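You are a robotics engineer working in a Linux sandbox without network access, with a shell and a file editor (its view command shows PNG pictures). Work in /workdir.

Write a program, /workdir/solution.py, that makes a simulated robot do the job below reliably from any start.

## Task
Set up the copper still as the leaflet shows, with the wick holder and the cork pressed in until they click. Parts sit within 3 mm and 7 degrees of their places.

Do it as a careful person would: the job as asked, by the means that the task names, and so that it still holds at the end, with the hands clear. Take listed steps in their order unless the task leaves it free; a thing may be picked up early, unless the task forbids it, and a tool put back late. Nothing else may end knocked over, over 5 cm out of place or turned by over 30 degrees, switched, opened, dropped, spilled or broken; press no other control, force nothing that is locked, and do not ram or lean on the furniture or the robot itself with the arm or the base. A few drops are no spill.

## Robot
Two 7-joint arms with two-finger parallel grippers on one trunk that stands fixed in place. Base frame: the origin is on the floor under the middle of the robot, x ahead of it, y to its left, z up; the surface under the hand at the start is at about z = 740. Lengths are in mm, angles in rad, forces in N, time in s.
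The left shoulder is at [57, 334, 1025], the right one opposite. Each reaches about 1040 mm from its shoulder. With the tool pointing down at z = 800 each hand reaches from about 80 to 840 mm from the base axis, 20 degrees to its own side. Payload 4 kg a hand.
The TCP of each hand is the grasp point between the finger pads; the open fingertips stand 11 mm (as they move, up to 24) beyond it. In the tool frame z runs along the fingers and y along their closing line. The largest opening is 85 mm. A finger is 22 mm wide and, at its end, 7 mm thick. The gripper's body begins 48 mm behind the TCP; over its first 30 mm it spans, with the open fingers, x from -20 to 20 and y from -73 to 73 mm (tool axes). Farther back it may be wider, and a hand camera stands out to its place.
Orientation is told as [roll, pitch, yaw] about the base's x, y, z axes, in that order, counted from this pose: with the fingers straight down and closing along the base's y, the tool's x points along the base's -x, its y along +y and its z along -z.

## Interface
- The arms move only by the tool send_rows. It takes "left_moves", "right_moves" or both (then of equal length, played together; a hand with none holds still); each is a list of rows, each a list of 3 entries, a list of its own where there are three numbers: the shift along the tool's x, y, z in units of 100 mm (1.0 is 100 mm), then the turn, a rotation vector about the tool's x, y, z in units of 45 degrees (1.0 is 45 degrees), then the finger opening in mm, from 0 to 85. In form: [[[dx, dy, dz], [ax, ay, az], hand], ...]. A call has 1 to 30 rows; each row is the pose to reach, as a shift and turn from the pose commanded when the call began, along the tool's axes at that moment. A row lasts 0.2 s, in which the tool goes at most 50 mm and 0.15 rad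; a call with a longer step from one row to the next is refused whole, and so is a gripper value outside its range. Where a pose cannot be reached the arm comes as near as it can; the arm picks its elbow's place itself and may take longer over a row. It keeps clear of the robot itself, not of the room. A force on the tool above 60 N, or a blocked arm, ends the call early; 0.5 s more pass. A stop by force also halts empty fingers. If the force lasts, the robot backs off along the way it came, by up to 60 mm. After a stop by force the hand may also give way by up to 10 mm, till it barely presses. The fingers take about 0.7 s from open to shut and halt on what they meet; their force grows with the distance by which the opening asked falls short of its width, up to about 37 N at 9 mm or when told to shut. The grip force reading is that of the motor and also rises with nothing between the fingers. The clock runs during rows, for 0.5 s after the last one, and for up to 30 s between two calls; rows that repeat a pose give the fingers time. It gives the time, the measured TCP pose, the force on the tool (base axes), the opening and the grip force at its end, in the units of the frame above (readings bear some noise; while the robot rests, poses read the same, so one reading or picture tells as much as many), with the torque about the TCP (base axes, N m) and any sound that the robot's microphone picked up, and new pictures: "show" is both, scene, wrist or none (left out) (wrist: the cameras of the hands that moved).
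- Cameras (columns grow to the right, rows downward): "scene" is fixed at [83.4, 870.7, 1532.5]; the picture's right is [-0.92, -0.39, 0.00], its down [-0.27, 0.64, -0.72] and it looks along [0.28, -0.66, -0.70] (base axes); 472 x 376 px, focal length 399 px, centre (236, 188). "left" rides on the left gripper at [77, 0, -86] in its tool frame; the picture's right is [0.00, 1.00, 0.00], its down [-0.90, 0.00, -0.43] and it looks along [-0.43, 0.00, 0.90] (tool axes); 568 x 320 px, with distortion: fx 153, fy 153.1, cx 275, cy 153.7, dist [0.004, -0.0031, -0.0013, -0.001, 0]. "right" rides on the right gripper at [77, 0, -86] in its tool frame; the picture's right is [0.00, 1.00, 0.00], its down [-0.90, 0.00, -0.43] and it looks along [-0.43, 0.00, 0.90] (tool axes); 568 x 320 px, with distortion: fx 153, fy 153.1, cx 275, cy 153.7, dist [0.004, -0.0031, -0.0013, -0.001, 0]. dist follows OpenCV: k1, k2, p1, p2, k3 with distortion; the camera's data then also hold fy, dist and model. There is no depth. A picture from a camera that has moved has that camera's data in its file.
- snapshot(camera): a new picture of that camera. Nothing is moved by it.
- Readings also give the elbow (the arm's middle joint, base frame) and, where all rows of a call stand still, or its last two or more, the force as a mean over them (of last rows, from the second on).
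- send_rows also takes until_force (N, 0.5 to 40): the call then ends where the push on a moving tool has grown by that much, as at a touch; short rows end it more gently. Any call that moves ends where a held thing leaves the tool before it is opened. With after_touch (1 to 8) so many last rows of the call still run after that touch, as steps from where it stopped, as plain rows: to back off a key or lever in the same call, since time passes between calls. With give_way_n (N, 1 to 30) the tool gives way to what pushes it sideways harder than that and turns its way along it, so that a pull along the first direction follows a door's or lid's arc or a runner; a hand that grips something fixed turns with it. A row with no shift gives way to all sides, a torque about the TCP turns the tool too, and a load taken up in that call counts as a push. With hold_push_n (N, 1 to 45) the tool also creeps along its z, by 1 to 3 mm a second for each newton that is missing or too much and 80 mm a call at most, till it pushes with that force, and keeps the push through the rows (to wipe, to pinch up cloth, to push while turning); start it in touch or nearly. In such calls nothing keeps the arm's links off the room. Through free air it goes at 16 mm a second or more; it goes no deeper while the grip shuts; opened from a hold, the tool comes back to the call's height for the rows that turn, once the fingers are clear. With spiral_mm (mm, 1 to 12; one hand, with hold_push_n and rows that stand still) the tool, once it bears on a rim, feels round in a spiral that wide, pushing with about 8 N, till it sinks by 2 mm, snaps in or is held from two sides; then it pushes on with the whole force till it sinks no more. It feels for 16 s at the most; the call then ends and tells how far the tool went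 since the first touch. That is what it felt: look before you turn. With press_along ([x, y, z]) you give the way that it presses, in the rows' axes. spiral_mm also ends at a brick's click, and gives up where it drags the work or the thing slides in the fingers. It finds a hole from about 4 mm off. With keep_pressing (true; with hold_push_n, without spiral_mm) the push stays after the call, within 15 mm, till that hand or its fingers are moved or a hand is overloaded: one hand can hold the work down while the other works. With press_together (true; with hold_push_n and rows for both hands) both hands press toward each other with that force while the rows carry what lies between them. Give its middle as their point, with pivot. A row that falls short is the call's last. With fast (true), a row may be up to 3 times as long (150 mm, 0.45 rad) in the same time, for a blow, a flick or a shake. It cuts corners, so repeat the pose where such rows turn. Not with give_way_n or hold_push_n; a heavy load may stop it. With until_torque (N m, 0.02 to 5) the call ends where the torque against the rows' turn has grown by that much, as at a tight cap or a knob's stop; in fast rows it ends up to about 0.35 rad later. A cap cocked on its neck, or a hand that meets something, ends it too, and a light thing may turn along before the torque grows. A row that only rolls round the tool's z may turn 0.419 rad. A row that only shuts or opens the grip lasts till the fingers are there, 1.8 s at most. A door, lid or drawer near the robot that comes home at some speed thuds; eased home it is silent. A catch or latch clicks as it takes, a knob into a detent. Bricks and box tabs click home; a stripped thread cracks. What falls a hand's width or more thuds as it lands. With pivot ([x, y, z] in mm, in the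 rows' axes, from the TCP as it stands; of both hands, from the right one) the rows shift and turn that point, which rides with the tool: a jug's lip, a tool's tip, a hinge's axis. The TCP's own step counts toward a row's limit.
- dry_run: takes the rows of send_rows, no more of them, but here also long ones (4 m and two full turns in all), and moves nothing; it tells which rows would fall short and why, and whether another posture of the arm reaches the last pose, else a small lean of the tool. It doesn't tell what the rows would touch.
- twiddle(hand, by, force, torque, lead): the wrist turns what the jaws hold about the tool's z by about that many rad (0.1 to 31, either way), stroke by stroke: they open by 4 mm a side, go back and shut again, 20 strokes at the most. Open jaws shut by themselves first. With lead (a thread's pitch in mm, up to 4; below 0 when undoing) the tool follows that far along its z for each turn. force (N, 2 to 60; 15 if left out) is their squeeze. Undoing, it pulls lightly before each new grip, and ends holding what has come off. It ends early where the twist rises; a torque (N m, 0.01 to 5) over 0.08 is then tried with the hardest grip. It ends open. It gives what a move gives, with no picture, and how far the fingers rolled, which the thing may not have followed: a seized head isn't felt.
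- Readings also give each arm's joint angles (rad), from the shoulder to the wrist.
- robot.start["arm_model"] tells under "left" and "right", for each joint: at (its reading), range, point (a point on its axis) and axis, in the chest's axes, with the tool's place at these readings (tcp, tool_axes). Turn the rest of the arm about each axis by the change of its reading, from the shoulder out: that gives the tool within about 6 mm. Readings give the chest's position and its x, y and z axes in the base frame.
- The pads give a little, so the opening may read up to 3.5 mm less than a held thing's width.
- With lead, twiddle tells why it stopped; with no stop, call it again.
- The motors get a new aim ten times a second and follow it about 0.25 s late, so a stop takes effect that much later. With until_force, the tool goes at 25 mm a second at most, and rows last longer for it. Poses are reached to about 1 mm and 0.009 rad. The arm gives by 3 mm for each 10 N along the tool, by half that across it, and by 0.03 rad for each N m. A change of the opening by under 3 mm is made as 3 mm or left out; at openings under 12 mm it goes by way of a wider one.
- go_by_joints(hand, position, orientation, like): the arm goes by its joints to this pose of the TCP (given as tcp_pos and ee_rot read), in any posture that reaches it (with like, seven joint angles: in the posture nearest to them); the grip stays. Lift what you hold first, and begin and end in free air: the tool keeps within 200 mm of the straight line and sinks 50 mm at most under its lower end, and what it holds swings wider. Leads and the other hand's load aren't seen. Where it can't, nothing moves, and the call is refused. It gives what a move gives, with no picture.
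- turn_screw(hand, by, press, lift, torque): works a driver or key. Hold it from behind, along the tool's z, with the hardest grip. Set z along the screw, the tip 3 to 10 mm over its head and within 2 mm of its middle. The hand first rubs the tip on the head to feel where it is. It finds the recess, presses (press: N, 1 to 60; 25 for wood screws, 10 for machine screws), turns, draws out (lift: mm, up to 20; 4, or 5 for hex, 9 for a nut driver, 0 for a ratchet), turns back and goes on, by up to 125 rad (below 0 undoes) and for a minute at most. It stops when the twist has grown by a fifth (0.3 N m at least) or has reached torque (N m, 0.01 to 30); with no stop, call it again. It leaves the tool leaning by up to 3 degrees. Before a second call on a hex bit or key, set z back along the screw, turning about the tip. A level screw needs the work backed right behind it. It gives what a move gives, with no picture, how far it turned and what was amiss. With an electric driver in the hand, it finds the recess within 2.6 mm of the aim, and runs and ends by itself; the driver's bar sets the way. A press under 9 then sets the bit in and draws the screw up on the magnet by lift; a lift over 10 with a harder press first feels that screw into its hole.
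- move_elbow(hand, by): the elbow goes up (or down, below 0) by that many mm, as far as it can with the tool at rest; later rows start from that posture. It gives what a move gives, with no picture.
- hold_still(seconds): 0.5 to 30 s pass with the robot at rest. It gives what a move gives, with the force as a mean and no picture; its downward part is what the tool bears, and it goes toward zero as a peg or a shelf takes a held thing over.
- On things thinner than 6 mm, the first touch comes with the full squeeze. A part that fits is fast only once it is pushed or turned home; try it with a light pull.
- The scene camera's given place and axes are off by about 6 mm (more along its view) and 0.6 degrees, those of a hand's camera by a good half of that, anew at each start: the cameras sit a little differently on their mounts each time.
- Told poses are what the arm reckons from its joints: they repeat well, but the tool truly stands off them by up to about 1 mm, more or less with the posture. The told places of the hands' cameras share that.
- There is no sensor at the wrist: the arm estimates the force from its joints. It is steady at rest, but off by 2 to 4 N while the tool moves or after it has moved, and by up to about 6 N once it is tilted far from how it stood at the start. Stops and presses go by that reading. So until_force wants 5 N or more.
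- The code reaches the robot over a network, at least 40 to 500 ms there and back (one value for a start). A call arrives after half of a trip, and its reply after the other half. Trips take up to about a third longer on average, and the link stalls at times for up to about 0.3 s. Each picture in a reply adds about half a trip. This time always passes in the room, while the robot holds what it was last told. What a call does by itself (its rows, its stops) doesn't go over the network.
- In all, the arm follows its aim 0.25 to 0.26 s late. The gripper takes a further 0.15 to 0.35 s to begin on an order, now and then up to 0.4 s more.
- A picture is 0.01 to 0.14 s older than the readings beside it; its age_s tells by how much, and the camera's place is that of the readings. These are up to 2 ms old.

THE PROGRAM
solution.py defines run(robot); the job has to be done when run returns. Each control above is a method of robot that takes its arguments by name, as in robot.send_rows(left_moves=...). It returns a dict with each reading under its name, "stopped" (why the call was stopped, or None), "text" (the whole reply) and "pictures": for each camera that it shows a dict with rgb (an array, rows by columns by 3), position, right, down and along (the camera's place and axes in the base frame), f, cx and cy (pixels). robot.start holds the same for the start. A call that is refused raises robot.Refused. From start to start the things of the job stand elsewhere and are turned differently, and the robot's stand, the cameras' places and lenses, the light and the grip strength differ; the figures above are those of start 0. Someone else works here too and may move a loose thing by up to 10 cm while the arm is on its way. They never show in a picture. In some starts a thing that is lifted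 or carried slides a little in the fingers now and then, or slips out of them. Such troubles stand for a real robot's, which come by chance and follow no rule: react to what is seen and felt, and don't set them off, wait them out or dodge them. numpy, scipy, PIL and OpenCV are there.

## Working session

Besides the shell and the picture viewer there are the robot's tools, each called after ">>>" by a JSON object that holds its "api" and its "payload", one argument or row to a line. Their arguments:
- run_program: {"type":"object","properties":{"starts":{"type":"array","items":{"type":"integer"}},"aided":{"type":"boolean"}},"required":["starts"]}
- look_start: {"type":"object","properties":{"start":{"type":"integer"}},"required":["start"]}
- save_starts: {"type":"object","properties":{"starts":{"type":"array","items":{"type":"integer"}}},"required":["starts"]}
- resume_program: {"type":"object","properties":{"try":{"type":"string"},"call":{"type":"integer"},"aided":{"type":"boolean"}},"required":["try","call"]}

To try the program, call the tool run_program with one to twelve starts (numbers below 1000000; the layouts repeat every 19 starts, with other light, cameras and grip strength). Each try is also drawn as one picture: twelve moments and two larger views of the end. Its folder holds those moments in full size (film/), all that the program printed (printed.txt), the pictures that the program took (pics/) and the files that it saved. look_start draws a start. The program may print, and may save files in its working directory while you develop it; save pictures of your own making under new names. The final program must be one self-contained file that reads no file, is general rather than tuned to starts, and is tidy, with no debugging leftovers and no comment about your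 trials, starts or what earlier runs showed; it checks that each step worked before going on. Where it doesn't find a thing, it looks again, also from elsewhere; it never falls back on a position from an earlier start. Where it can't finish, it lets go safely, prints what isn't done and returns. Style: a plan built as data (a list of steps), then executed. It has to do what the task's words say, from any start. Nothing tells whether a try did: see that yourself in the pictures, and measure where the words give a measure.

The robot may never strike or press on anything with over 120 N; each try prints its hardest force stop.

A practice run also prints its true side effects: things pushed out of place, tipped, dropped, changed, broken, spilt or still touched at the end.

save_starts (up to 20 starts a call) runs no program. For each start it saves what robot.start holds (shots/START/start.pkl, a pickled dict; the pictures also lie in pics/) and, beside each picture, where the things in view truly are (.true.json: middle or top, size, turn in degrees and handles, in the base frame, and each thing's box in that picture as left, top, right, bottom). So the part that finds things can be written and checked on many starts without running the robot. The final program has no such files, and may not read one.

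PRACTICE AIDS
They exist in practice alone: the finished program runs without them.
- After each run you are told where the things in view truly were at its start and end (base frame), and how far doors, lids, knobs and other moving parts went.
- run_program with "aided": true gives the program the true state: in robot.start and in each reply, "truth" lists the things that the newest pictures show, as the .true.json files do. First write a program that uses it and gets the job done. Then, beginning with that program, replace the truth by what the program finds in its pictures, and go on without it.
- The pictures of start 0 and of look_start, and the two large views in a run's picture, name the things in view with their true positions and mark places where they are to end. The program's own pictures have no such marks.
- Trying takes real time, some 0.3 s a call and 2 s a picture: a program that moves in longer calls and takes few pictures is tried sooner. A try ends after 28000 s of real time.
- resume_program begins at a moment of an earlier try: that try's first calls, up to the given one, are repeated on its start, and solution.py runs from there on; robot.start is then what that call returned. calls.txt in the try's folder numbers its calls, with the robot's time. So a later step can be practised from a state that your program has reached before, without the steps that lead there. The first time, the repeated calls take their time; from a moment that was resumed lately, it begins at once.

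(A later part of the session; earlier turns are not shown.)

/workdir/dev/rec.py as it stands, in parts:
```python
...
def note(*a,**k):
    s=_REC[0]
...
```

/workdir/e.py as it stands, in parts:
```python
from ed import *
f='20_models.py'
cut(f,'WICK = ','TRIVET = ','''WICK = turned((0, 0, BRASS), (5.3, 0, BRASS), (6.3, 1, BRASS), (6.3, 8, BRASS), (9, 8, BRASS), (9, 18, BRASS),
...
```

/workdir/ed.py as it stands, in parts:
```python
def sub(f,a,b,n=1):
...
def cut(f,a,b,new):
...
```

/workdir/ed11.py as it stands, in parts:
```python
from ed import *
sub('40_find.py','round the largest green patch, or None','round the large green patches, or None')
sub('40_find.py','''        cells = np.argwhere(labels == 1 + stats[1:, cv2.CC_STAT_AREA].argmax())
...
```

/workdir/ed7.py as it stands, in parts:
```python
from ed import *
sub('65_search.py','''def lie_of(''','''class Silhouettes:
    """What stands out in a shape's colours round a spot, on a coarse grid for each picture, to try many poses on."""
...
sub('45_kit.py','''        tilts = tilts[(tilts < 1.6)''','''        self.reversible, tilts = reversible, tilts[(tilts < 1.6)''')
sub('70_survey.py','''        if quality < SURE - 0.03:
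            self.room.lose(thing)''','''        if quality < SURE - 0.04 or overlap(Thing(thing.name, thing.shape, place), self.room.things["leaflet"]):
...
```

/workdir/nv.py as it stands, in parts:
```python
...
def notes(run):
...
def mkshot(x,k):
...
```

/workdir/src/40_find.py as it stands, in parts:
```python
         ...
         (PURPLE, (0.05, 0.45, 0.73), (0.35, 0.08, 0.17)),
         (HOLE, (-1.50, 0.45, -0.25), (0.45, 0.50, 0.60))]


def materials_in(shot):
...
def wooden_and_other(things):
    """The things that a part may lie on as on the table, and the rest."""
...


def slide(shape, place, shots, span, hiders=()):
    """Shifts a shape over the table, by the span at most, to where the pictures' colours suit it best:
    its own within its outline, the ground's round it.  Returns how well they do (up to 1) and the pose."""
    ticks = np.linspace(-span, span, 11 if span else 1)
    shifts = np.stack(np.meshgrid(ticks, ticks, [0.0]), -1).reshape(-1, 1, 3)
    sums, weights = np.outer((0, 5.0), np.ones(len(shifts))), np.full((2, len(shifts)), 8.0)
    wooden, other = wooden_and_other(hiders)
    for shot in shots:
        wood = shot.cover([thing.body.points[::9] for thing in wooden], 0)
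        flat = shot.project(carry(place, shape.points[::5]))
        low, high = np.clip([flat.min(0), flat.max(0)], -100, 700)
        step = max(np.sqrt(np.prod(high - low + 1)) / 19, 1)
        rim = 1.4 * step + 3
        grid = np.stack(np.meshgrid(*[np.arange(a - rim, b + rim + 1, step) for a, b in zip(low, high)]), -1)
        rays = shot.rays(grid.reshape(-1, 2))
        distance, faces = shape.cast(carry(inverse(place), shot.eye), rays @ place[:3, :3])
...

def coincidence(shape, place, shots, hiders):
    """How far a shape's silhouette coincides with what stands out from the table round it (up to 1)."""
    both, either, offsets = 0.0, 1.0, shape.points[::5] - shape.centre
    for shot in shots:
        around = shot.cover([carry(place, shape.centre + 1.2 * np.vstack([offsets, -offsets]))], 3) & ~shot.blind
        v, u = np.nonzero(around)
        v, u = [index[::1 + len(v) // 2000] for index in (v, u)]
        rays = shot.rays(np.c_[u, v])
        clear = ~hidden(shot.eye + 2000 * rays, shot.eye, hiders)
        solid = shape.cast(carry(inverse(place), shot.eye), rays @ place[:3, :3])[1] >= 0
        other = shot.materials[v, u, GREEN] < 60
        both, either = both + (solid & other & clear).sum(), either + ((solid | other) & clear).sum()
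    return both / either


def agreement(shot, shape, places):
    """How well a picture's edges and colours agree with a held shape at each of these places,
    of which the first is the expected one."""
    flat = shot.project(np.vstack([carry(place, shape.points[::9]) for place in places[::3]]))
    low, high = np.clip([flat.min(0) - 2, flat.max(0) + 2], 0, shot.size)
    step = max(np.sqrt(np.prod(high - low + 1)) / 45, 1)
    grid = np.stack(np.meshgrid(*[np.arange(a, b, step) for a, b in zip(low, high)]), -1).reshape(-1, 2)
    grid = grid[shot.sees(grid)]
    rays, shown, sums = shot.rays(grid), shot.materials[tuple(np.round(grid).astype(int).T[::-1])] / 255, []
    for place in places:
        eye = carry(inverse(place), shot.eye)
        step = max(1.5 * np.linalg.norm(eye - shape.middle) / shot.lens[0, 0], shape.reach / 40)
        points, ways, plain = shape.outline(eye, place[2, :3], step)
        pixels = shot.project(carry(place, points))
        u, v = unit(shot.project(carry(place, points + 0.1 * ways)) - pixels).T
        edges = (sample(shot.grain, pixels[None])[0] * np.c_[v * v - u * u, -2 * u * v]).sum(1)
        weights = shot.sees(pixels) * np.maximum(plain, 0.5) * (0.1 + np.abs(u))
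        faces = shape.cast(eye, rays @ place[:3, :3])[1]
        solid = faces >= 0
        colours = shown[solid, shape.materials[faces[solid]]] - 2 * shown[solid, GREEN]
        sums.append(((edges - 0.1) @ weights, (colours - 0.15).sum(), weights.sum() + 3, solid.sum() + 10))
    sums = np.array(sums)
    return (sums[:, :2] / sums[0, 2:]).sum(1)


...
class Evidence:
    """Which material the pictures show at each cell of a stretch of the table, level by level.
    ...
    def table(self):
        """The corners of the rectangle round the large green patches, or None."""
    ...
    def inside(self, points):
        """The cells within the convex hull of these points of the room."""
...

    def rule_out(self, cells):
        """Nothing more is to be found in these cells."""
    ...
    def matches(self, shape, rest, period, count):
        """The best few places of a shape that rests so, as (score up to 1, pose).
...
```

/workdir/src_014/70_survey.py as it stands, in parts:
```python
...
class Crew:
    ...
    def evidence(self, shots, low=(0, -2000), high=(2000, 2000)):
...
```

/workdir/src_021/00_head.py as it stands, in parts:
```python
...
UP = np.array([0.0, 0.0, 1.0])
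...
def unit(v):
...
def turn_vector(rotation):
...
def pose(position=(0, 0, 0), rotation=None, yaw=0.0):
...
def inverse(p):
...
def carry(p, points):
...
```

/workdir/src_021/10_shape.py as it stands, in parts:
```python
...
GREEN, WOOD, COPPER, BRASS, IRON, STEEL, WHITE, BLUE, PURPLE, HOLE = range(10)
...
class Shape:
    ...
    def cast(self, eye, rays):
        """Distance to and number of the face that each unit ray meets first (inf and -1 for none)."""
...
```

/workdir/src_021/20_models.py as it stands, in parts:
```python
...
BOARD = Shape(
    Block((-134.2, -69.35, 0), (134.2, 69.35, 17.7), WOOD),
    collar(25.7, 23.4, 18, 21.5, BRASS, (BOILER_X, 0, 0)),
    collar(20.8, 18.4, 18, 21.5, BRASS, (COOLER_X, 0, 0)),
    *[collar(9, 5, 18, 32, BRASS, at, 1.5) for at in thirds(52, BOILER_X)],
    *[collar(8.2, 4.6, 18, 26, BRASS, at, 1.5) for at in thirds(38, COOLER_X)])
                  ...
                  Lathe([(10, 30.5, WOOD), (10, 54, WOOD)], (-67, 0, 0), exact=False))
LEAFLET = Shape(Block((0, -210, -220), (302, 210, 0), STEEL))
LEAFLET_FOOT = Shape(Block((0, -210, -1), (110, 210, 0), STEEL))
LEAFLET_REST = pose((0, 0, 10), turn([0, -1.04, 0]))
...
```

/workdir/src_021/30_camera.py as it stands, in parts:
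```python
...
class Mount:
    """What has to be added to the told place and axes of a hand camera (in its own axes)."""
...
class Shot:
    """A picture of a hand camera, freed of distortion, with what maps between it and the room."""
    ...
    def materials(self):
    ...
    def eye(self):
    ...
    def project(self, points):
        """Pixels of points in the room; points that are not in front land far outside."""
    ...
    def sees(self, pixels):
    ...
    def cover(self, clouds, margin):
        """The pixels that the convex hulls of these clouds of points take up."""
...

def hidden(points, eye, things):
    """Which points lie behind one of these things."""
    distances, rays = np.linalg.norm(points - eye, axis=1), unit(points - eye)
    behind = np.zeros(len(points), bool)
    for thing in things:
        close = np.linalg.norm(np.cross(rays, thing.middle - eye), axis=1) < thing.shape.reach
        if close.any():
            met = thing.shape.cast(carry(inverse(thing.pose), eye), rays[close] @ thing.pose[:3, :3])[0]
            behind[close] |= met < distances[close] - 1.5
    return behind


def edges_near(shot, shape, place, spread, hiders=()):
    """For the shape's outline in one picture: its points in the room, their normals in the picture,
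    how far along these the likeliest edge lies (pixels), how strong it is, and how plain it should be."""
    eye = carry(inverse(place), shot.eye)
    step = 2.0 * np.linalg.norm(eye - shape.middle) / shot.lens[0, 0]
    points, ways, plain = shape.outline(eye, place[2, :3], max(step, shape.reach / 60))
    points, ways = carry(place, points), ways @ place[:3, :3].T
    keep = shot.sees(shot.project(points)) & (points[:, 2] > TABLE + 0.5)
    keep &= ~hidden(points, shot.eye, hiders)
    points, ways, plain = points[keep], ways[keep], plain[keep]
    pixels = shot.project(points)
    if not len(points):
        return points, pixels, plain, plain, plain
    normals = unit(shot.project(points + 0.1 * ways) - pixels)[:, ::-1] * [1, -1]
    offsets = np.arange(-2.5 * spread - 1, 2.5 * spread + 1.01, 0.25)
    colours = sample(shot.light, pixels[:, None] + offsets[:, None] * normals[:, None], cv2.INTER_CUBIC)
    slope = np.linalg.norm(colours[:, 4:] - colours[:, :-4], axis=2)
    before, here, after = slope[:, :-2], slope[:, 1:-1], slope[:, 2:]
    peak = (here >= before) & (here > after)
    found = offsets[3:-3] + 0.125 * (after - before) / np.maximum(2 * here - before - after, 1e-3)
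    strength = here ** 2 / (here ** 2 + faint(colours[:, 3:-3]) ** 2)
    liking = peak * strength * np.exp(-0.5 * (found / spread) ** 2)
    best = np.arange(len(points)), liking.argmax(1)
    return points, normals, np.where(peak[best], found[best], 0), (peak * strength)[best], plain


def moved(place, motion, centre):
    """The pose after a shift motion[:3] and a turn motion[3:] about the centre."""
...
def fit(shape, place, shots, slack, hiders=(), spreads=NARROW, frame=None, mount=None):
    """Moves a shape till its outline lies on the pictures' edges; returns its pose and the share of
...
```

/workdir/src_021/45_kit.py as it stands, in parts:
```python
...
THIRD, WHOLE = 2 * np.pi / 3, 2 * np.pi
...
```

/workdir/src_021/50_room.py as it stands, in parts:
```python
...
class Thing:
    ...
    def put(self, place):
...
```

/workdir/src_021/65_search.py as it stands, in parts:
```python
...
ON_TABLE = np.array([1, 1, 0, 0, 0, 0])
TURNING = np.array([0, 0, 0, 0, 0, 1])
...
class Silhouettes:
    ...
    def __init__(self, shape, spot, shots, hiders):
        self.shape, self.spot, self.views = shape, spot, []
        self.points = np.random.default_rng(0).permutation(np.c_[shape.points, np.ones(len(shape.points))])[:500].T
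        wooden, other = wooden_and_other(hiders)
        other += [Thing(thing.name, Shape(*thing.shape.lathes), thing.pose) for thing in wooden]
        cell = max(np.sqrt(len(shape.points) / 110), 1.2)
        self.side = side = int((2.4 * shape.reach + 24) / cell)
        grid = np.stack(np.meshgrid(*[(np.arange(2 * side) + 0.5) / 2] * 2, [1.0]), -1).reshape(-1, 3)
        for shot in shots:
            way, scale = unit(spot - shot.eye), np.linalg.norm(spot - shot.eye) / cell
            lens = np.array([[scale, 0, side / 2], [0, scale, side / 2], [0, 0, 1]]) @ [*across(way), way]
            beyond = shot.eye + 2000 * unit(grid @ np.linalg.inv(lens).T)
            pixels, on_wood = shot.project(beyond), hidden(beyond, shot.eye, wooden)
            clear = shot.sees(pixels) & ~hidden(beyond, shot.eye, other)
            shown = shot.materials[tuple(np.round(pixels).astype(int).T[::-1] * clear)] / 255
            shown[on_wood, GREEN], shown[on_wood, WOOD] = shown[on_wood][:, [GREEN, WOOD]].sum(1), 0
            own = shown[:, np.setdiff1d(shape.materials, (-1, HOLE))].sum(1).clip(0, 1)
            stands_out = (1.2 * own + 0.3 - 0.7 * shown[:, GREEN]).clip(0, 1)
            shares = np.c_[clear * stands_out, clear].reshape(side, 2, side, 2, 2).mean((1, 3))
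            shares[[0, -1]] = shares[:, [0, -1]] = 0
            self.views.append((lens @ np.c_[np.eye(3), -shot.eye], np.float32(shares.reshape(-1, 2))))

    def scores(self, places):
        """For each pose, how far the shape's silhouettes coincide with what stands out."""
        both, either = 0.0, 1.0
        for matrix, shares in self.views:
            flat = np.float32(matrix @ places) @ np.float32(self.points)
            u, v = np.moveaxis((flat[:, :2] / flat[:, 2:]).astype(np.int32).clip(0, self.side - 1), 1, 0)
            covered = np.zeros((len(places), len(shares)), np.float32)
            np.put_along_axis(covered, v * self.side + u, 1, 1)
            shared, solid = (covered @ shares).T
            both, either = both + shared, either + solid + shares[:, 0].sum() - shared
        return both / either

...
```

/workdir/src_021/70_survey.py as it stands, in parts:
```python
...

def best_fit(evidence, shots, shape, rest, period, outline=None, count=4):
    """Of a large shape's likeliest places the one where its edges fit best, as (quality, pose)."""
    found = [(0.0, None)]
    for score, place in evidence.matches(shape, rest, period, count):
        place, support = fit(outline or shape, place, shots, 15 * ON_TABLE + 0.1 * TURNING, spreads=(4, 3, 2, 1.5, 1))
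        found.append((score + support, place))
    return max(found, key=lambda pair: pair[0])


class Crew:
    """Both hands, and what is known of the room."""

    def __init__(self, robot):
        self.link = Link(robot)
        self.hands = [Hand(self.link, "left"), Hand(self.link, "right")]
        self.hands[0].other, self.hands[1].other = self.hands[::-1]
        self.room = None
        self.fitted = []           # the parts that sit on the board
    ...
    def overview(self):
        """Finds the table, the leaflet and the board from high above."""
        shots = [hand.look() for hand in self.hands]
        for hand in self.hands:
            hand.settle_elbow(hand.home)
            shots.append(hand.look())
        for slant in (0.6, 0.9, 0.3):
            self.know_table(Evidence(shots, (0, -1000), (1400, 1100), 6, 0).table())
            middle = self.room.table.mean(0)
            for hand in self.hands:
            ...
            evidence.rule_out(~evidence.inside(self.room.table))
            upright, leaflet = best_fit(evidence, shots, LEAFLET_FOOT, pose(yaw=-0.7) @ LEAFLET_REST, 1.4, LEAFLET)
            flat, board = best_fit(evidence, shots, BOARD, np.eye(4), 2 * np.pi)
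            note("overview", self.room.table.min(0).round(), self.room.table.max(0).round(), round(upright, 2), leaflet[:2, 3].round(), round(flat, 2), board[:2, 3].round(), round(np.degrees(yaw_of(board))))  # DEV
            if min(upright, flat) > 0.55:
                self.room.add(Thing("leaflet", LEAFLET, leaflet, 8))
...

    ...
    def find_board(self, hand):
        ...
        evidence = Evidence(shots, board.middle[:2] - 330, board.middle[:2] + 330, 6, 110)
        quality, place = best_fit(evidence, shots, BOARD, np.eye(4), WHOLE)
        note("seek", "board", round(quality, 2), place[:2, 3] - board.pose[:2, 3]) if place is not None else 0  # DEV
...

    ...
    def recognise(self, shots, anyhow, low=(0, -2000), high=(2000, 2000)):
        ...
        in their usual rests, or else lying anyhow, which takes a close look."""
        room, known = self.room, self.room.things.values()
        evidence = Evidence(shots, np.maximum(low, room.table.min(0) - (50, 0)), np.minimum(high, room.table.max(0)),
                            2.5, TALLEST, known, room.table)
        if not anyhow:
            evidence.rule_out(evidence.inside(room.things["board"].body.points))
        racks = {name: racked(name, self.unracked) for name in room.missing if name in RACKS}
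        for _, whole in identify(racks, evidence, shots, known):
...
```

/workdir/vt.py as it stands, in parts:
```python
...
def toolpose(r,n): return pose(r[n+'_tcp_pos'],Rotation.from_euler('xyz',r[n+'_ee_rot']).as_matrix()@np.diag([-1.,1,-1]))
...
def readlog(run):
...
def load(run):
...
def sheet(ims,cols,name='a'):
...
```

View /workdir/v/a.png

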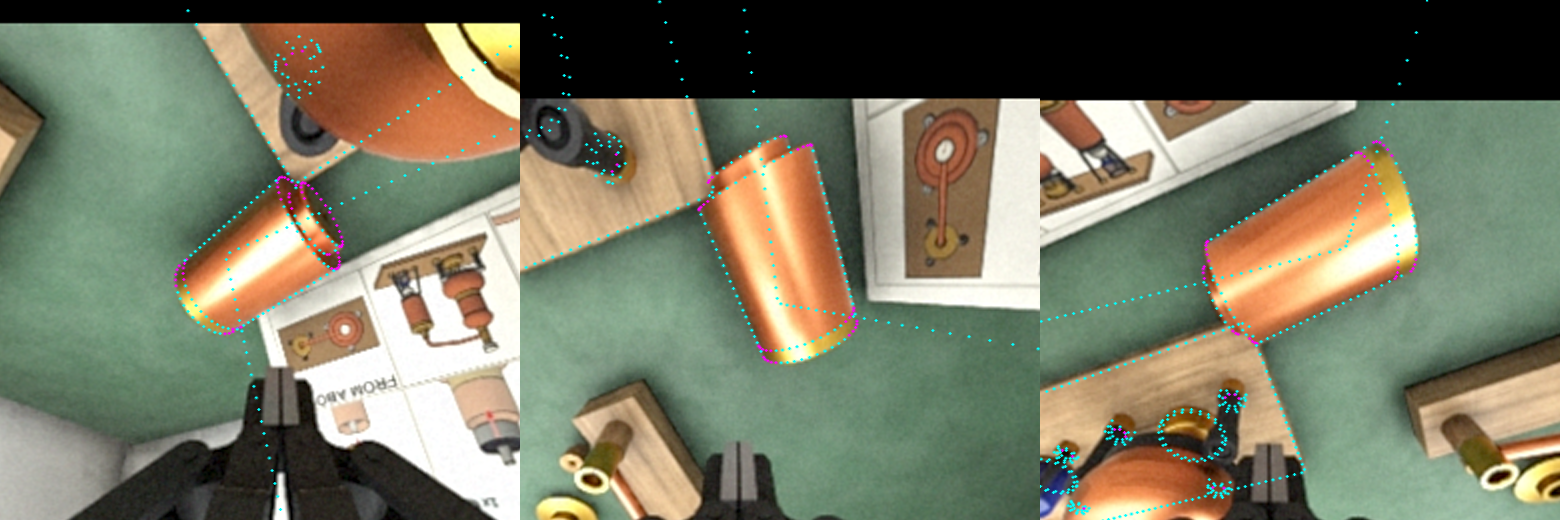

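```bash
cd /workdir && export OMP_NUM_THREADS=1 OPENBLAS_NUM_THREADS=1; cat > t108.py <<'E'
# leaflet estimates: cache the survey's pictures
from vt import *
import os
def surveys(pat):
  for d in sorted(sum((glob.glob('runs/'+p) for p in pat),[])):
    f=open(d+'/log.pkl','rb');pics=[];ov=None
    try:
      while 1:
        name,k,r=pickle.load(f)
        if name=='snapshot': pics.append((k['camera'],r['pictures'][k['camera']],{x:y for x,y in r.items() if x!='pictures'}))
        if name=='note' and k['what']=='overview': ov=len(pics)
        if name=='note' and k['what']=='STEP': yield d[5:],pics,ov,k['state'];break
    except EOFError: continue
def shots_of(pics,st): return [Shot(p,toolpose(r,a),r[a+'_finger_gap'],Mount(st['fix'][a])) for a,p,r in pics]
if __name__=='__main__':
  R=[]
  for d,pics,ov,st in surveys(['01[6-9]_*','02*']):
    L,B=st['things']['leaflet'],st['things']['board']
    R.append((int(d.split('start')[1])%19,d[9:],(L-B)[:2,3].round(),np.degrees(np.arctan2(-L[0,1],L[1,1])).round(1),round(st['table'][:,0].max()-L[0,3])))
  for r in sorted(R,key=lambda r:r[0]): print(*r)
E
python3 t108.py
```

```text
0 95 [126.  17.] 2.3 232
0 304 [130.  14.] 1.5 234
0 380 [127.  17.] 2.1 230
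1 305 [224.  73.] -0.9 226
1 381 [219.  66.] -1.2 224
2 306 [219.   8.] 4.8 243
2 382 [221.   6.] 5.0 236
3 98 [234.  15.] 1.2 210
3 307 [236.  12.] 2.3 209
3 383 [238.  13.] 1.6 213
4 308 [179.  11.] 0.6 232
4 384 [178.   9.] 0.4 233
5 100 [156.  64.] -0.8 224
5 309 [158. -25.] -0.7 233
5 385 [160.  42.] 0.0 232
6 310 [232. -73.] -4.7 240
6 386 [229. -74.] -3.6 231
7 102 [171.  26.] -0.5 261
7 311 [170.  29.] -0.3 253
7 387 [170.  27.] -1.2 261
8 312 [218. -55.] 4.5 236
8 388 [220. -57.] 3.2 240
9 313 [174. 101.] 5.5 235
9 389 [172. 121.] 3.3 238
10 105 [210. -10.] -2.4 231
10 200 [208.  -9.] -2.8 235
10 314 [205. -10.] -2.8 239
10 390 [208. -10.] -1.6 229
11 106 [197. -60.] 3.3 222
11 201 [197. -61.] 2.4 233
11 315 [188. -60.] 2.9 229
11 391 [195. -59.] 1.5 223
12 202 [165. -70.] 0.9 257
12 392 [166. -71.] 1.0 268
13 108 [ 213. -150.] 1.9 227
13 203 [197. -82.] 1.4 240
13 393 [201. -71.] 0.5 233
14 204 [114.  11.] -4.5 239
14 394 [112.  12.] -3.8 242
15 110 [ 393. -207.] 4.1 45
15 205 [224. 127.] -3.0 236
15 300 [224. 129.] -2.1 233
15 395 [218. 138.] -7.2 223
16 206 [222. -90.] -2.8 229
16 301 [222. -92.] -2.0 241
16 396 [223. -93.] -3.0 240
17 207 [204. -35.] -1.0 218
17 302 [201. -37.] -1.1 213
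17 397 [200. -39.] -0.8 214
18 303 [181.  -1.] 8.1 246
18 398 [183.   0.] 8.1 246
```

```bash
cd /workdir && export OMP_NUM_THREADS=1 OPENBLAS_NUM_THREADS=1; cat > t109.py <<'E'
from t108 import *
def full(s,L,col=(0,0,255)):
    im=np.ascontiguousarray(s.rgb[...,::-1]).copy()
    for P,c in L:
        q=s.project(carry(P,np.vstack([np.linspace(a,b,40) for a,b in zip(C,np.roll(C,1,0))])))
        for u,v in q:
            if abs(u)<3000 and abs(v)<3000: cv2.circle(im,(int(u),int(v)),1,c,-1)
    return im
C=np.array([(0,-210,0),(302,-210,0),(302,210,0),(0,210,0.)])
if __name__=='__main__':
  ims=[]
  for d,pics,ov,st in surveys(['021_start394','021_start392','020_start383','019_start309']):
    S=shots_of(pics,st);L=st['things']['leaflet']
    for s in [S[ov-2],S[ov-1],S[ov]]: ims.append(full(s,[(L,(0,0,255))]))
  sheet(ims,3)
E
python3 t109.py
```

```text
(no output)
```

View /workdir/v/a.png

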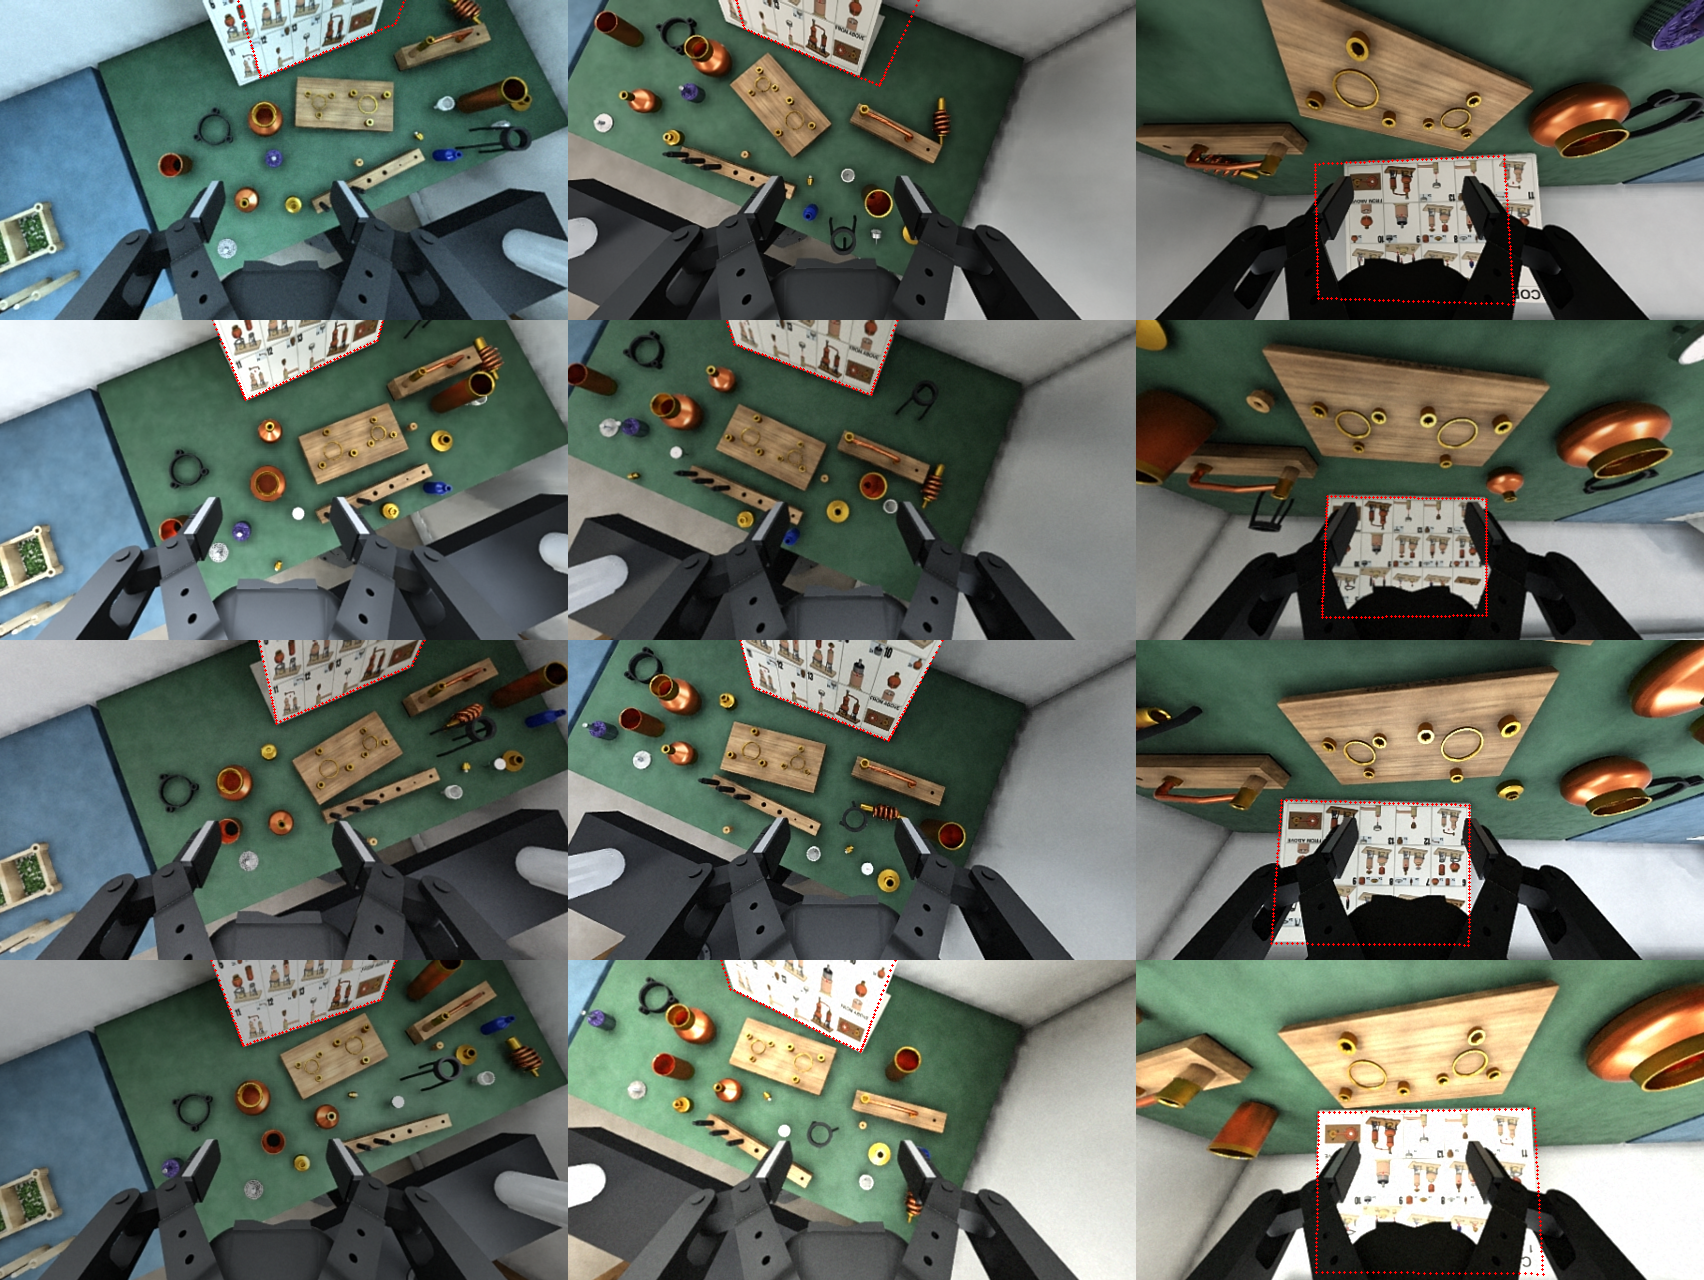

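```bash
cd /workdir && export OMP_NUM_THREADS=1 OPENBLAS_NUM_THREADS=1; cat > t110.py <<'E'
from t109 import *
def leaflet_in(shots, place):
    """Where the leaflet's foot borders best on the table's green in these pictures, not far from a place."""
    up = np.arange(10, 110, 10)
    rim = np.array([(0, y, 0) for y in np.linspace(-200, 200, 21)] + [(x, y, 0) for x in up for y in (-210, 210)])
    inward = np.where(rim[:, :1] > 0, -rim * (0, 1 / 210, 0), (1, 0, 0))
    pairs = carry(place, [rim - 6 * inward, rim + 6 * inward]) - place[:3, 3]
    best = np.zeros(3)
    for span in ((60, 100, 0.24), (10, 16, 0.04)):
        moves = best + np.array(list(itertools.product(np.linspace(-1, 1, 15), repeat=3))) * span
        points = pairs[:, None] @ Rotation.from_rotvec(moves[:, 2:] * UP).as_matrix().transpose(0, 2, 1) + (place[:3, 3] + moves * (1, 1, 0))[:, None]
        sums, weights = 0.0, 0.2
        for shot in shots:
            pixels = shot.project(points)
            seen = shot.sees(pixels).all(0)
            green = shot.materials[tuple(np.moveaxis(np.round(pixels).astype(int) * seen[..., None], -1, 0)[::-1]) + (GREEN,)] / 255
            sums, weights = sums + seen * (green[0] - green[1]), weights + seen
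        scores = (sums / weights).mean(1) - 0.04 * np.linalg.norm(moves / (60, 100, 0.24), axis=1)
        best = moves[scores.argmax()]
    return moved(place, (*best[:2], 0, 0, 0, best[2]), place[:3, 3]), scores.max()
if __name__=='__main__':
  R=[]
  for d,pics,ov,st in surveys(sys.argv[1:]):
    L,B=st['things']['leaflet'],st['things']['board'];S=shots_of(pics,st);[s.materials for s in S];t=time.time()
    F,q=leaflet_in(S[ov:],L)
    R.append((int(d.split('start')[1])%19,d[9:],(L-B)[:2,3].round(),(F-B)[:2,3].round(),np.degrees([np.arctan2(-X[0,1],X[1,1]) for X in(L,F)]).round(1),round(q,2),round(time.time()-t,1)))
  for r in sorted(R,key=lambda r:r[0]): print(*r)
E
(python3 t110.py '016_*' '019_*' '021_start39[0-4]' > o1.txt &  python3 t110.py '020_*' '021_start389' '021_start39[5-7]' '017_*' > o2.txt; wait); cat o1.txt o2.txt | sort -n
```

```text
0 380 [127.  17.] [126.  17.] [2.1 2.4] 0.63 0.7
0 95 [126.  17.] [128.  17.] [2.3 2. ] 0.6 0.7
1 381 [219.  66.] [216.  70.] [-1.2 -1.6] 0.46 0.7
2 382 [221.   6.] [219.  13.] [5. 4.] 0.5 0.6
3 383 [238.  13.] [236.  10.] [1.6 1.3] 0.5 0.7
3 98 [234.  15.] [234.  13.] [1.2 1.2] 0.51 0.6
4 308 [179.  11.] [176.  11.] [0.6 0.6] 0.53 0.6
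4 384 [178.   9.] [177.   9.] [0.4 0.4] 0.52 0.7
5 100 [156.  64.] [161.  40.] [-0.8 -1.1] 0.48 0.6
5 309 [158. -25.] [160.  39.] [-0.7 -0.4] 0.52 0.7
5 385 [160.  42.] [160.  42.] [ 0.  -0.6] 0.5 0.8
6 310 [232. -73.] [226. -78.] [-4.7 -3.4] 0.47 0.6
6 386 [229. -74.] [226. -77.] [-3.6 -3.6] 0.5 0.8
7 102 [171.  26.] [168.  28.] [-0.5 -1.1] 0.5 0.6
7 311 [170.  29.] [167.  27.] [-0.3 -0.6] 0.51 0.7
7 387 [170.  27.] [169.  27.] [-1.2 -1.2] 0.51 0.7
8 312 [218. -55.] [217. -62.] [4.5 6.1] 0.45 0.8
8 388 [220. -57.] [220. -57.] [3.2 4.8] 0.46 0.8
9 313 [174. 101.] [173. 118.] [5.5 3.6] 0.49 0.8
9 389 [172. 121.] [172. 121.] [3.3 3.9] 0.53 0.8
10 105 [210. -10.] [206. -10.] [-2.4 -2.4] 0.5 0.7
10 200 [208.  -9.] [207. -12.] [-2.8 -2.4] 0.52 0.6
10 314 [205. -10.] [209. -10.] [-2.8 -2.4] 0.54 0.8
10 390 [208. -10.] [207. -13.] [-1.6 -2.9] 0.47 0.7
11 106 [197. -60.] [193. -62.] [3.3 3.3] 0.65 0.7
11 201 [197. -61.] [192. -59.] [2.4 3.3] 0.6 0.7
11 315 [188. -60.] [191. -60.] [2.9 3.6] 0.63 0.7
11 391 [195. -59.] [193. -62.] [1.5 3.5] 0.67 0.7
12 202 [165. -70.] [162. -70.] [0.9 1.6] 0.62 0.7
12 392 [166. -71.] [162. -73.] [1.  2.3] 0.6 0.7
13 108 [ 213. -150.] [202. -83.] [1.9 2.2] 0.5 0.6
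13 203 [197. -82.] [201. -82.] [1.4 1.4] 0.55 0.6
13 393 [201. -71.] [203. -85.] [0.5 2.5] 0.5 0.7
14 204 [114.  11.] [111.   9.] [-4.5 -3.5] 0.61 0.6
14 394 [112.  12.] [112.  12.] [-3.8 -3.5] 0.52 0.7
15 110 [ 393. -207.] [ 437. -202.] [4.1 0.5] 0.14 0.6
15 205 [224. 127.] [224. 127.] [-3.  -2.3] 0.44 0.6
15 395 [218. 138.] [221. 129.] [-7.2 -3.3] 0.43 0.7
16 206 [222. -90.] [223. -90.] [-2.8 -2.8] 0.51 0.7
16 396 [223. -93.] [220. -93.] [-3.  -2.4] 0.45 0.7
17 207 [204. -35.] [198. -45.] [-1.   1.2] 0.52 0.6
17 397 [200. -39.] [199. -39.] [-0.8 -0.8] 0.51 0.7
18 398 [183.   0.] [179.  -2.] [8.1 9.4] 0.57 0.7
```

```bash
cd /workdir && export OMP_NUM_THREADS=1 OPENBLAS_NUM_THREADS=1; cat > t111.py <<'E'
from t110 import *
R=[]
for d,pics,ov,st in surveys(sys.argv[1:]):
    B=st['things']['board'];S=shots_of(pics[:ov],dict(fix=dict(left=np.eye(4),right=np.eye(4))))
    ev=Evidence(S,(0,-1000),(1400,1100),6,110);ev.rule_out(~ev.inside(ev.table()))
    up,L=best_fit(ev,S,LEAFLET_FOOT,pose(yaw=-0.7)@LEAFLET_REST,1.4,LEAFLET)
    F,q=leaflet_in(S,L)
    print(int(d.split('start')[1])%19,d[9:],(L-B)[:2,3].round(),(F-B)[:2,3].round(),np.degrees([np.arctan2(-X[0,1],X[1,1]) for X in(L,F)]).round(1),round(up,2),round(q,2),[round(leaflet_in(S,p)[1],2) for s,p in ev.matches(LEAFLET_FOOT,pose(yaw=-0.7)@LEAFLET_REST,1.4,4)])
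E
(python3 t111.py '016_*' '019_*' '021_start39[0-4]' > o1.txt &  python3 t111.py '020_*' '021_start389' '021_start39[5-7]' '017_*' > o2.txt; wait); cat o1.txt o2.txt | sort -n
```

```text
0 380 [127.  17.] [124.  17.] [2.1 1.8] 0.85 0.59 [np.float64(0.59), np.float64(0.56), np.float64(0.09), np.float64(0.07)]
0 95 [126.  17.] [125.  17.] [2.3 1.7] 0.99 0.6 [np.float64(0.58), np.float64(0.26), np.float64(0.56), np.float64(0.09)]
1 381 [219.  66.] [215.  73.] [-1.2 -1.9] 0.97 0.46 [np.float64(0.21), np.float64(0.09), np.float64(0.46), np.float64(0.43)]
2 382 [221.   6.] [215.   6.] [5.  4.6] 1.02 0.72 [np.float64(0.72), np.float64(0.69), np.float64(0.22), np.float64(0.1)]
3 383 [238.  13.] [233.  15.] [1.6 1.3] 1.05 0.59 [np.float64(0.59), np.float64(0.31), np.float64(0.09), np.float64(0.56)]
3 98 [234.  15.] [229.  18.] [1.2 1.2] 1.0 0.58 [np.float64(0.58), np.float64(0.55), np.float64(0.09), np.float64(0.25)]
4 308 [179.  11.] [175.  11.] [ 0.6 -0.1] 0.94 0.56 [np.float64(0.3), np.float64(0.22), np.float64(0.55), np.float64(0.21)]
4 384 [178.   9.] [173.  -3.] [0.4 0.7] 0.93 0.55 [np.float64(0.22), np.float64(0.23), np.float64(0.55), np.float64(0.08)]
5 100 [156.  64.] [153.  38.] [-0.8 -1.7] 0.72 0.46 [np.float64(0.45), np.float64(0.24), np.float64(0.09), np.float64(0.46)]
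5 309 [158. -25.] [160.  40.] [-0.7 -0.7] 0.71 0.53 [np.float64(0.54), np.float64(0.26), np.float64(0.08), np.float64(0.1)]
5 385 [160.  42.] [154.  42.] [ 0.  -0.6] 0.85 0.6 [np.float64(0.6), np.float64(0.22), np.float64(0.58), np.float64(0.25)]
6 310 [232. -73.] [226. -75.] [-4.7 -3.4] 0.86 0.57 [np.float64(0.18), np.float64(0.35), np.float64(0.57), np.float64(0.56)]
6 386 [229. -74.] [225. -74.] [-3.6 -3.9] 1.05 0.62 [np.float64(0.6), np.float64(0.18), np.float64(0.33), np.float64(0.17)]
7 102 [171.  26.] [167.  24.] [-0.5 -0.1] 0.99 0.62 [np.float64(0.16), np.float64(0.28), np.float64(0.63), np.float64(0.08)]
7 311 [170.  29.] [166.  31.] [-0.3 -0.9] 0.9 0.55 [np.float64(0.28), np.float64(0.55), np.float64(0.18), np.float64(0.2)]
7 387 [170.  27.] [164.  37.] [-1.2 -0.9] 0.88 0.54 [np.float64(0.57), np.float64(0.08), np.float64(0.26), np.float64(0.12)]
8 312 [218. -55.] [211. -59.] [4.5 4.1] 0.95 0.6 [np.float64(0.59), np.float64(0.19), np.float64(0.57), np.float64(0.18)]
8 388 [220. -57.] [215. -59.] [3.2 3.2] 0.82 0.53 [np.float64(0.54), np.float64(0.22), np.float64(0.52), np.float64(0.13)]
9 313 [174. 101.] [168. 125.] [5.5 3.6] 0.77 0.54 [np.float64(0.54), np.float64(0.08), np.float64(0.51), np.float64(0.18)]
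9 389 [172. 121.] [168. 121.] [3.3 3. ] 1.01 0.65 [np.float64(0.11), np.float64(0.63), np.float64(0.61), np.float64(0.3)]
10 105 [210. -10.] [203.  -8.] [-2.4 -2.7] 1.04 0.7 [np.float64(0.69), np.float64(0.22), np.float64(0.66), np.float64(0.08)]
10 200 [208.  -9.] [201. -16.] [-2.8 -3.1] 0.96 0.61 [np.float64(0.61), np.float64(0.2), np.float64(0.58), np.float64(0.19)]
10 314 [205. -10.] [203.  -8.] [-2.8 -2.4] 0.97 0.72 [np.float64(0.69), np.float64(0.26), np.float64(0.7), np.float64(0.08)]
10 390 [208. -10.] [206.  -6.] [-1.6 -2.2] 0.87 0.54 [np.float64(0.53), np.float64(0.19), np.float64(0.3), np.float64(0.08)]
11 106 [197. -60.] [193. -64.] [3.3 3.6] 0.98 0.68 [np.float64(0.67), np.float64(0.19), np.float64(0.65), np.float64(0.08)]
11 201 [197. -61.] [190. -68.] [2.4 3.3] 0.84 0.62 [np.float64(0.19), np.float64(0.61), np.float64(0.25), np.float64(0.19)]
11 315 [188. -60.] [187. -69.] [2.9 4.2] 0.79 0.56 [np.float64(0.16), np.float64(0.55), np.float64(0.25), np.float64(0.09)]
11 391 [195. -59.] [191. -66.] [1.5 2.8] 0.88 0.58 [np.float64(0.59), np.float64(0.31), np.float64(0.56), np.float64(0.15)]
12 202 [165. -70.] [163. -67.] [0.9 1.6] 1.06 0.67 [np.float64(0.66), np.float64(0.29), np.float64(0.12), np.float64(0.63)]
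12 392 [166. -71.] [162. -71.] [1. 0.] 1.1 0.63 [np.float64(0.62), np.float64(0.17), np.float64(0.6), np.float64(0.33)]
13 108 [ 213. -150.] [203. -83.] [1.9 1.6] 0.72 0.43 [np.float64(0.45), np.float64(0.43), np.float64(0.12), np.float64(0.28)]
13 203 [197. -82.] [194. -89.] [1.4 1.4] 0.84 0.5 [np.float64(0.5), np.float64(0.3), np.float64(0.48), np.float64(0.12)]
13 393 [201. -71.] [200. -85.] [0.5 2.1] 0.67 0.5 [np.float64(0.5), np.float64(0.11), np.float64(0.48), np.float64(0.1)]
14 204 [114.  11.] [110.  11.] [-4.5 -4.5] 0.91 0.68 [np.float64(0.21), np.float64(0.22), np.float64(0.68), np.float64(0.21)]
14 394 [112.  12.] [106.   3.] [-3.8 -3.8] 0.86 0.6 [np.float64(0.2), np.float64(0.2), np.float64(0.59), np.float64(0.19)]
15 110 [ 393. -207.] [ 428. -303.] [ 4.1 -1.2] 0.56 0.26 [np.float64(0.26), np.float64(0.28), np.float64(0.22), np.float64(0.07)]
15 205 [224. 127.] [222. 130.] [-3.  -2.6] 0.92 0.57 [np.float64(0.57), np.float64(0.2), np.float64(0.09), np.float64(0.53)]
15 395 [218. 138.] [218. 129.] [-7.2 -4.3] 0.8 0.53 [np.float64(0.21), np.float64(0.17), np.float64(0.53), np.float64(0.09)]
16 206 [222. -90.] [216. -90.] [-2.8 -2.8] 1.0 0.58 [np.float64(0.58), np.float64(0.16), np.float64(0.55), np.float64(0.14)]
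16 396 [223. -93.] [218. -93.] [-3.  -2.7] 0.93 0.56 [np.float64(0.55), np.float64(0.16), np.float64(0.26), np.float64(0.52)]
17 207 [204. -35.] [198. -38.] [-1.  -0.4] 1.03 0.68 [np.float64(0.16), np.float64(0.69), np.float64(0.29), np.float64(0.14)]
17 397 [200. -39.] [195. -41.] [-0.8 -1.8] 0.82 0.55 [np.float64(0.18), np.float64(0.16), np.float64(0.61), np.float64(0.34)]
18 398 [183.   0.] [181.  -2.] [8.1 8.1] 0.84 0.53 [np.float64(0.23), np.float64(0.23), np.float64(0.53), np.float64(0.52)]
```

```bash
cd /workdir && export OMP_NUM_THREADS=1 OPENBLAS_NUM_THREADS=1; cp -r src src_pre12; cat > ed12.py <<'E'
from ed import *
# backdrop
cut('30_camera.py','def hidden(','def edges_near','''def backdrop(eye, rays, things):
    """How far along each ray the first of these things lies, and its material there; else the table's."""
    depths, materials = np.full(len(rays), np.inf), np.full(len(rays), GREEN)
    for thing in things:
        close = np.flatnonzero(np.linalg.norm(np.cross(rays, thing.middle - eye), axis=1) < thing.shape.reach)
        if len(close):
            met, faces = thing.shape.cast(carry(inverse(thing.pose), eye), rays[close] @ thing.pose[:3, :3])
            nearer = met < depths[close]
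            depths[close[nearer]], materials[close[nearer]] = met[nearer], thing.shape.materials[faces[nearer]]
    return depths, materials


def hidden(points, eye, things):
    """Which points lie behind one of these things."""
    return backdrop(eye, unit(points - eye), things)[0] < np.linalg.norm(points - eye, axis=1) - 1.5


''')
sub('20_models.py','(302, 210, 0), STEEL))','(302, 210, 0), HOLE))')
cut('40_find.py','def coincidence(','def agreement','''def standing_out(shot, shape, rays, known):
    """For each ray: whether the picture can tell a shape from what is known to lie there,
    how plainly it shows the shape, and how far off the known thing is."""
    pixels, own = shot.project(shot.eye + 100 * rays), np.setdiff1d(shape.materials, (-1, HOLE))
    depths, behind = backdrop(shot.eye, rays, known)
    ground = np.isin(behind, (GREEN, WOOD))
    alike = [HOLE, *(material for kin in ALIKE if np.isin(kin, own).any() for material in kin)]
    clear = shot.sees(pixels) & (ground | ~np.isin(behind, alike))
    shown = shot.materials[tuple(np.round(pixels).astype(int).T[::-1] * clear)] / 255
    shown[behind == WOOD, GREEN], shown[behind == WOOD, WOOD] = shown[behind == WOOD][:, [GREEN, WOOD]].sum(1), 0
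    return clear, (1.2 * shown[:, own].sum(1) + ground * (0.3 - 0.7 * shown[:, GREEN])).clip(0, 1), depths


def coincidence(shape, place, shots, hiders):
    """How far a shape's silhouette coincides with what stands out round it (up to 1)."""
    both, either, offsets = 0.0, 1.0, shape.points[::5] - shape.centre
    for shot in shots:
        around = shot.cover([carry(place, shape.centre + 1.2 * np.vstack([offsets, -offsets]))], 3) & ~shot.blind
        v, u = np.nonzero(around)
        v, u = [index[::1 + len(v) // 2000] for index in (v, u)]
        rays = shot.rays(np.c_[u, v])
        clear, plain, depths = standing_out(shot, shape, rays, hiders)
        solid = shape.cast(carry(inverse(place), shot.eye), rays @ place[:3, :3])[0] < depths + 1.5
        other = np.where(np.isinf(depths), shot.materials[v, u, GREEN] < 60, plain > 0.5)
        both, either = both + (solid & other & clear).sum(), either + ((solid | other) & clear).sum()
    return both / either


def leaflet_in(shots, place):
    """Moves the leaflet from a rough place to where its foot borders best on the table's green;
    returns how well it does (up to 1) and the pose."""
    rim = np.array([(0, y, 0) for y in range(-200, 201, 20)] + [(x, y, 0) for x in range(10, 101, 10) for y in (-210, 210)])
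    inward = np.where(rim[:, :1] > 0, -rim * (0, 1 / 210, 0), (1, 0, 0))
    pairs = np.array([rim - 6 * inward, rim + 6 * inward]) @ place[:3, :3].T
    best, span = np.zeros(3), np.array([60, 100, 0.24])
    for share in (1, 1 / 6):
        moves = best + share * span * np.array(list(itertools.product(np.linspace(-1, 1, 15), repeat=3)))
        points = pairs[:, None] @ Rotation.from_rotvec(-moves * UP).as_matrix() + (place[:3, 3] + moves * (1, 1, 0))[:, None]
        sums, weights = 0.0, 0.2
        for shot in shots:
            pixels = shot.project(points)
            seen = shot.sees(pixels).all(0)
            u, v = np.moveaxis(np.round(pixels).astype(int), -1, 0) * seen
            outside, inside = shot.materials[v, u, GREEN] / 255
            sums, weights = sums + seen * (outside - inside), weights + seen
        scores = (sums / weights).mean(1) - 0.04 * np.linalg.norm(moves / span, axis=1)
        best = moves[scores.argmax()]
    return scores.max(), moved(place, (*best[:2], 0, 0, 0, best[2]), place[:3, 3])


''')
sub('40_find.py','''(0.45, 0.50, 0.60))]
''','''(0.45, 0.50, 0.60))]
ALIKE = [(WOOD, COPPER, BRASS), (STEEL, WHITE), (BLUE, PURPLE, IRON)]      # too much so to be told apart in small spots
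''')
cut('65_search.py','        wooden, other = wooden_and_other(hiders)\n        other +=','        cell = max','')
cut('65_search.py','            beyond = shot.eye + 2000','    def scores','''            rays = unit(grid @ np.linalg.inv(lens).T)
            clear, plain, depths = standing_out(shot, shape, rays, hiders)
            shares = np.c_[clear * plain, clear].reshape(side, 2, side, 2, 2).mean((1, 3))
            shares[[0, -1]] = shares[:, [0, -1]] = 0
            depths = (depths * (rays @ way)).reshape(side, 2, side, 2).max((1, 3)).ravel() + 1.5
            self.views.append((lens @ np.c_[np.eye(3), -shot.eye], np.float32(shares.reshape(-1, 2)), np.float32(depths)))

''')
sub('65_search.py','for matrix, shares in self.views','for matrix, shares, depths in self.views')
sub('65_search.py','''            np.put_along_axis(covered, v * self.side + u, 1, 1)
''','''            cells = v * self.side + u
            np.put_along_axis(covered, cells * (flat[:, 2] < depths[cells]), 1, 1)
''')
cut('70_survey.py','def best_fit','class Crew','''def board_in(evidence, shots):
    """Of the board's likeliest places the one where its edges fit best, as (quality, pose)."""
    found = [(0.0, None)]
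    for score, place in evidence.matches(BOARD, np.eye(4), WHOLE, 4):
        place, support = fit(BOARD, place, shots, 15 * ON_TABLE + 0.1 * TURNING, spreads=(4, 3, 2, 1.5, 1))
        found.append((score + support, place))
    return max(found, key=first)


''')
sub('70_survey.py','''            upright, leaflet = best_fit(evidence, shots, LEAFLET_FOOT, pose(yaw=-0.7) @ LEAFLET_REST, 1.4, LEAFLET)
            flat, board = best_fit(evidence, shots, BOARD, np.eye(4), 2 * np.pi)
''','''            feet = evidence.matches(LEAFLET_FOOT, pose(yaw=-0.7) @ LEAFLET_REST, 1.4, 14)
            upright, leaflet = max((leaflet_in(shots, place) for _, place in feet), key=first, default=(0.0, None))
            flat, board = board_in(evidence, shots)
''')
sub('70_survey.py','if min(upright, flat) > 0.55:','if upright > 0.37 and flat > 0.55:')
sub('70_survey.py','best_fit(evidence, shots, BOARD, np.eye(4), WHOLE)','board_in(evidence, shots)')
sub('70_survey.py','''        room, known = self.room, self.room.things.values()
''','''        room, known = self.room, self.room.things.values()
        quality, place = leaflet_in(shots, room.things["leaflet"].pose)
        note("leaflet", round(quality, 2), (place - room.things["leaflet"].pose)[:2, 3], round(np.degrees(turn_vector(place[:3, :3] @ room.things["leaflet"].pose[:3, :3].T)[2]), 1))  # DEV
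        if quality > 0.25:
            room.things["leaflet"].put(place)
''')
E
python3 ed12.py; cat > t112.py <<'E'
# leaflet refit on the shots of each first seek
from nv import *
for d in sorted(sum((glob.glob('runs/'+p) for p in sys.argv[1:]),[])):
    if 'seek' not in open(d+'/notes.txt').read(): continue
    log=readlog(d[5:]);pics=None;out=[];n=0
    for name,k,r in log:
        if name=='note':
            if k['what']=='TROUBLE': pics=[]
            if k['what']=='seek' and pics and len(pics)>=4:
                S=[mkshot(x,k) for x in pics[:4]];L=k['state']['things']['leaflet'];q,F=leaflet_in(S,L);pics=None
                out.append(f"{q:.2f}{(F-L)[:2,3].round()}{np.degrees(turn_vector(F[:3,:3]@L[:3,:3].T)[2]):.0f}")
                if '394' in d: pickle.dump(F,open('L394.pkl','wb'))
        elif name=='snapshot' and pics is not None: pics.append((k['camera'],r['pictures'][k['camera']],r))
    print(d[14:],*out)
E
(python3 t112.py '017_*' '019_*' > o1.txt &  python3 t112.py '020_*' '021_*' > o2.txt; wait); cat o1.txt o2.txt
```

```text
200 0.43[-1.  5.]-0
201 0.33[-11.  -5.]1 0.34[-7.  0.]-1
202 0.24[-10.  -5.]0
203 0.58[ 3. -5.]1
205 0.32[-6.  5.]-0 0.26[-19.  12.]-6 0.05[-7.  7.]2 0.15[ -3. -26.]1 0.35[ -3. -12.]0
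207 0.00[0. 0.]0 0.00[0. 0.]0 0.16[-11. -14.]1 0.09[  6. -45.]-5 0.33[ 0. -5.]0
308 0.45[-4. -2.]-1 0.31[-7. -5.]1 0.36[-4. -2.]0
309 0.12[-3. 64.]2 0.29[-3. 67.]-0 0.51[ 0. 64.]-0 0.36[24. 40.]3
310 0.00[0. 0.]0 0.06[-7. 29.]0 0.26[ -6. -19.]-4
311 0.48[-6. -2.]-1 0.21[-11.  -7.]-1 0.22[-4. -7.]0
312 0.00[0. 0.]0 0.58[-3. -5.]-1 0.44[-3. 10.]0 0.00[0. 0.]0 0.32[ 0. -7.]1 0.40[0. 2.]0
313 0.27[-11.  21.]-2 0.05[ 7. 36.]2 0.23[-4. 10.]-2 0.31[-1. 14.]-3
314 0.00[0. 0.]0 0.28[ 3. -5.]1
315 0.48[-1.  0.]-0 0.75[3. 0.]1
380 0.52[-4. 24.]-1
381 0.54[0. 2.]0
382 0.57[-1.  5.]-0
383 0.40[-16.  -5.]-2 0.07[ 0. 74.]-4
385
386 0.00[0. 0.]0
387 0.30[-9. -7.]2 0.30[-6. 12.]1
388 0.00[0. 0.]0 0.58[ -9. -14.]1 0.44[-9. -5.]0
398 0.37[-19.  17.]0
389 0.40[-6.  2.]0 0.65[-3.  2.]0 0.63[-1.  2.]-0 0.57[-4.  2.]1 0.44[-1.  5.]1 0.47[ -1. -10.]1 0.53[0. 2.]0
390 0.22[-10.   5.]1
391 0.05[-13.   0.]4 0.14[-11.   7.]3
392 0.28[-6. 17.]-0
394 0.67[-1. -5.]0
396 0.27[  0. -21.]-0
397 0.53[-11.   0.]-1 0.37[-3. -5.]0
```

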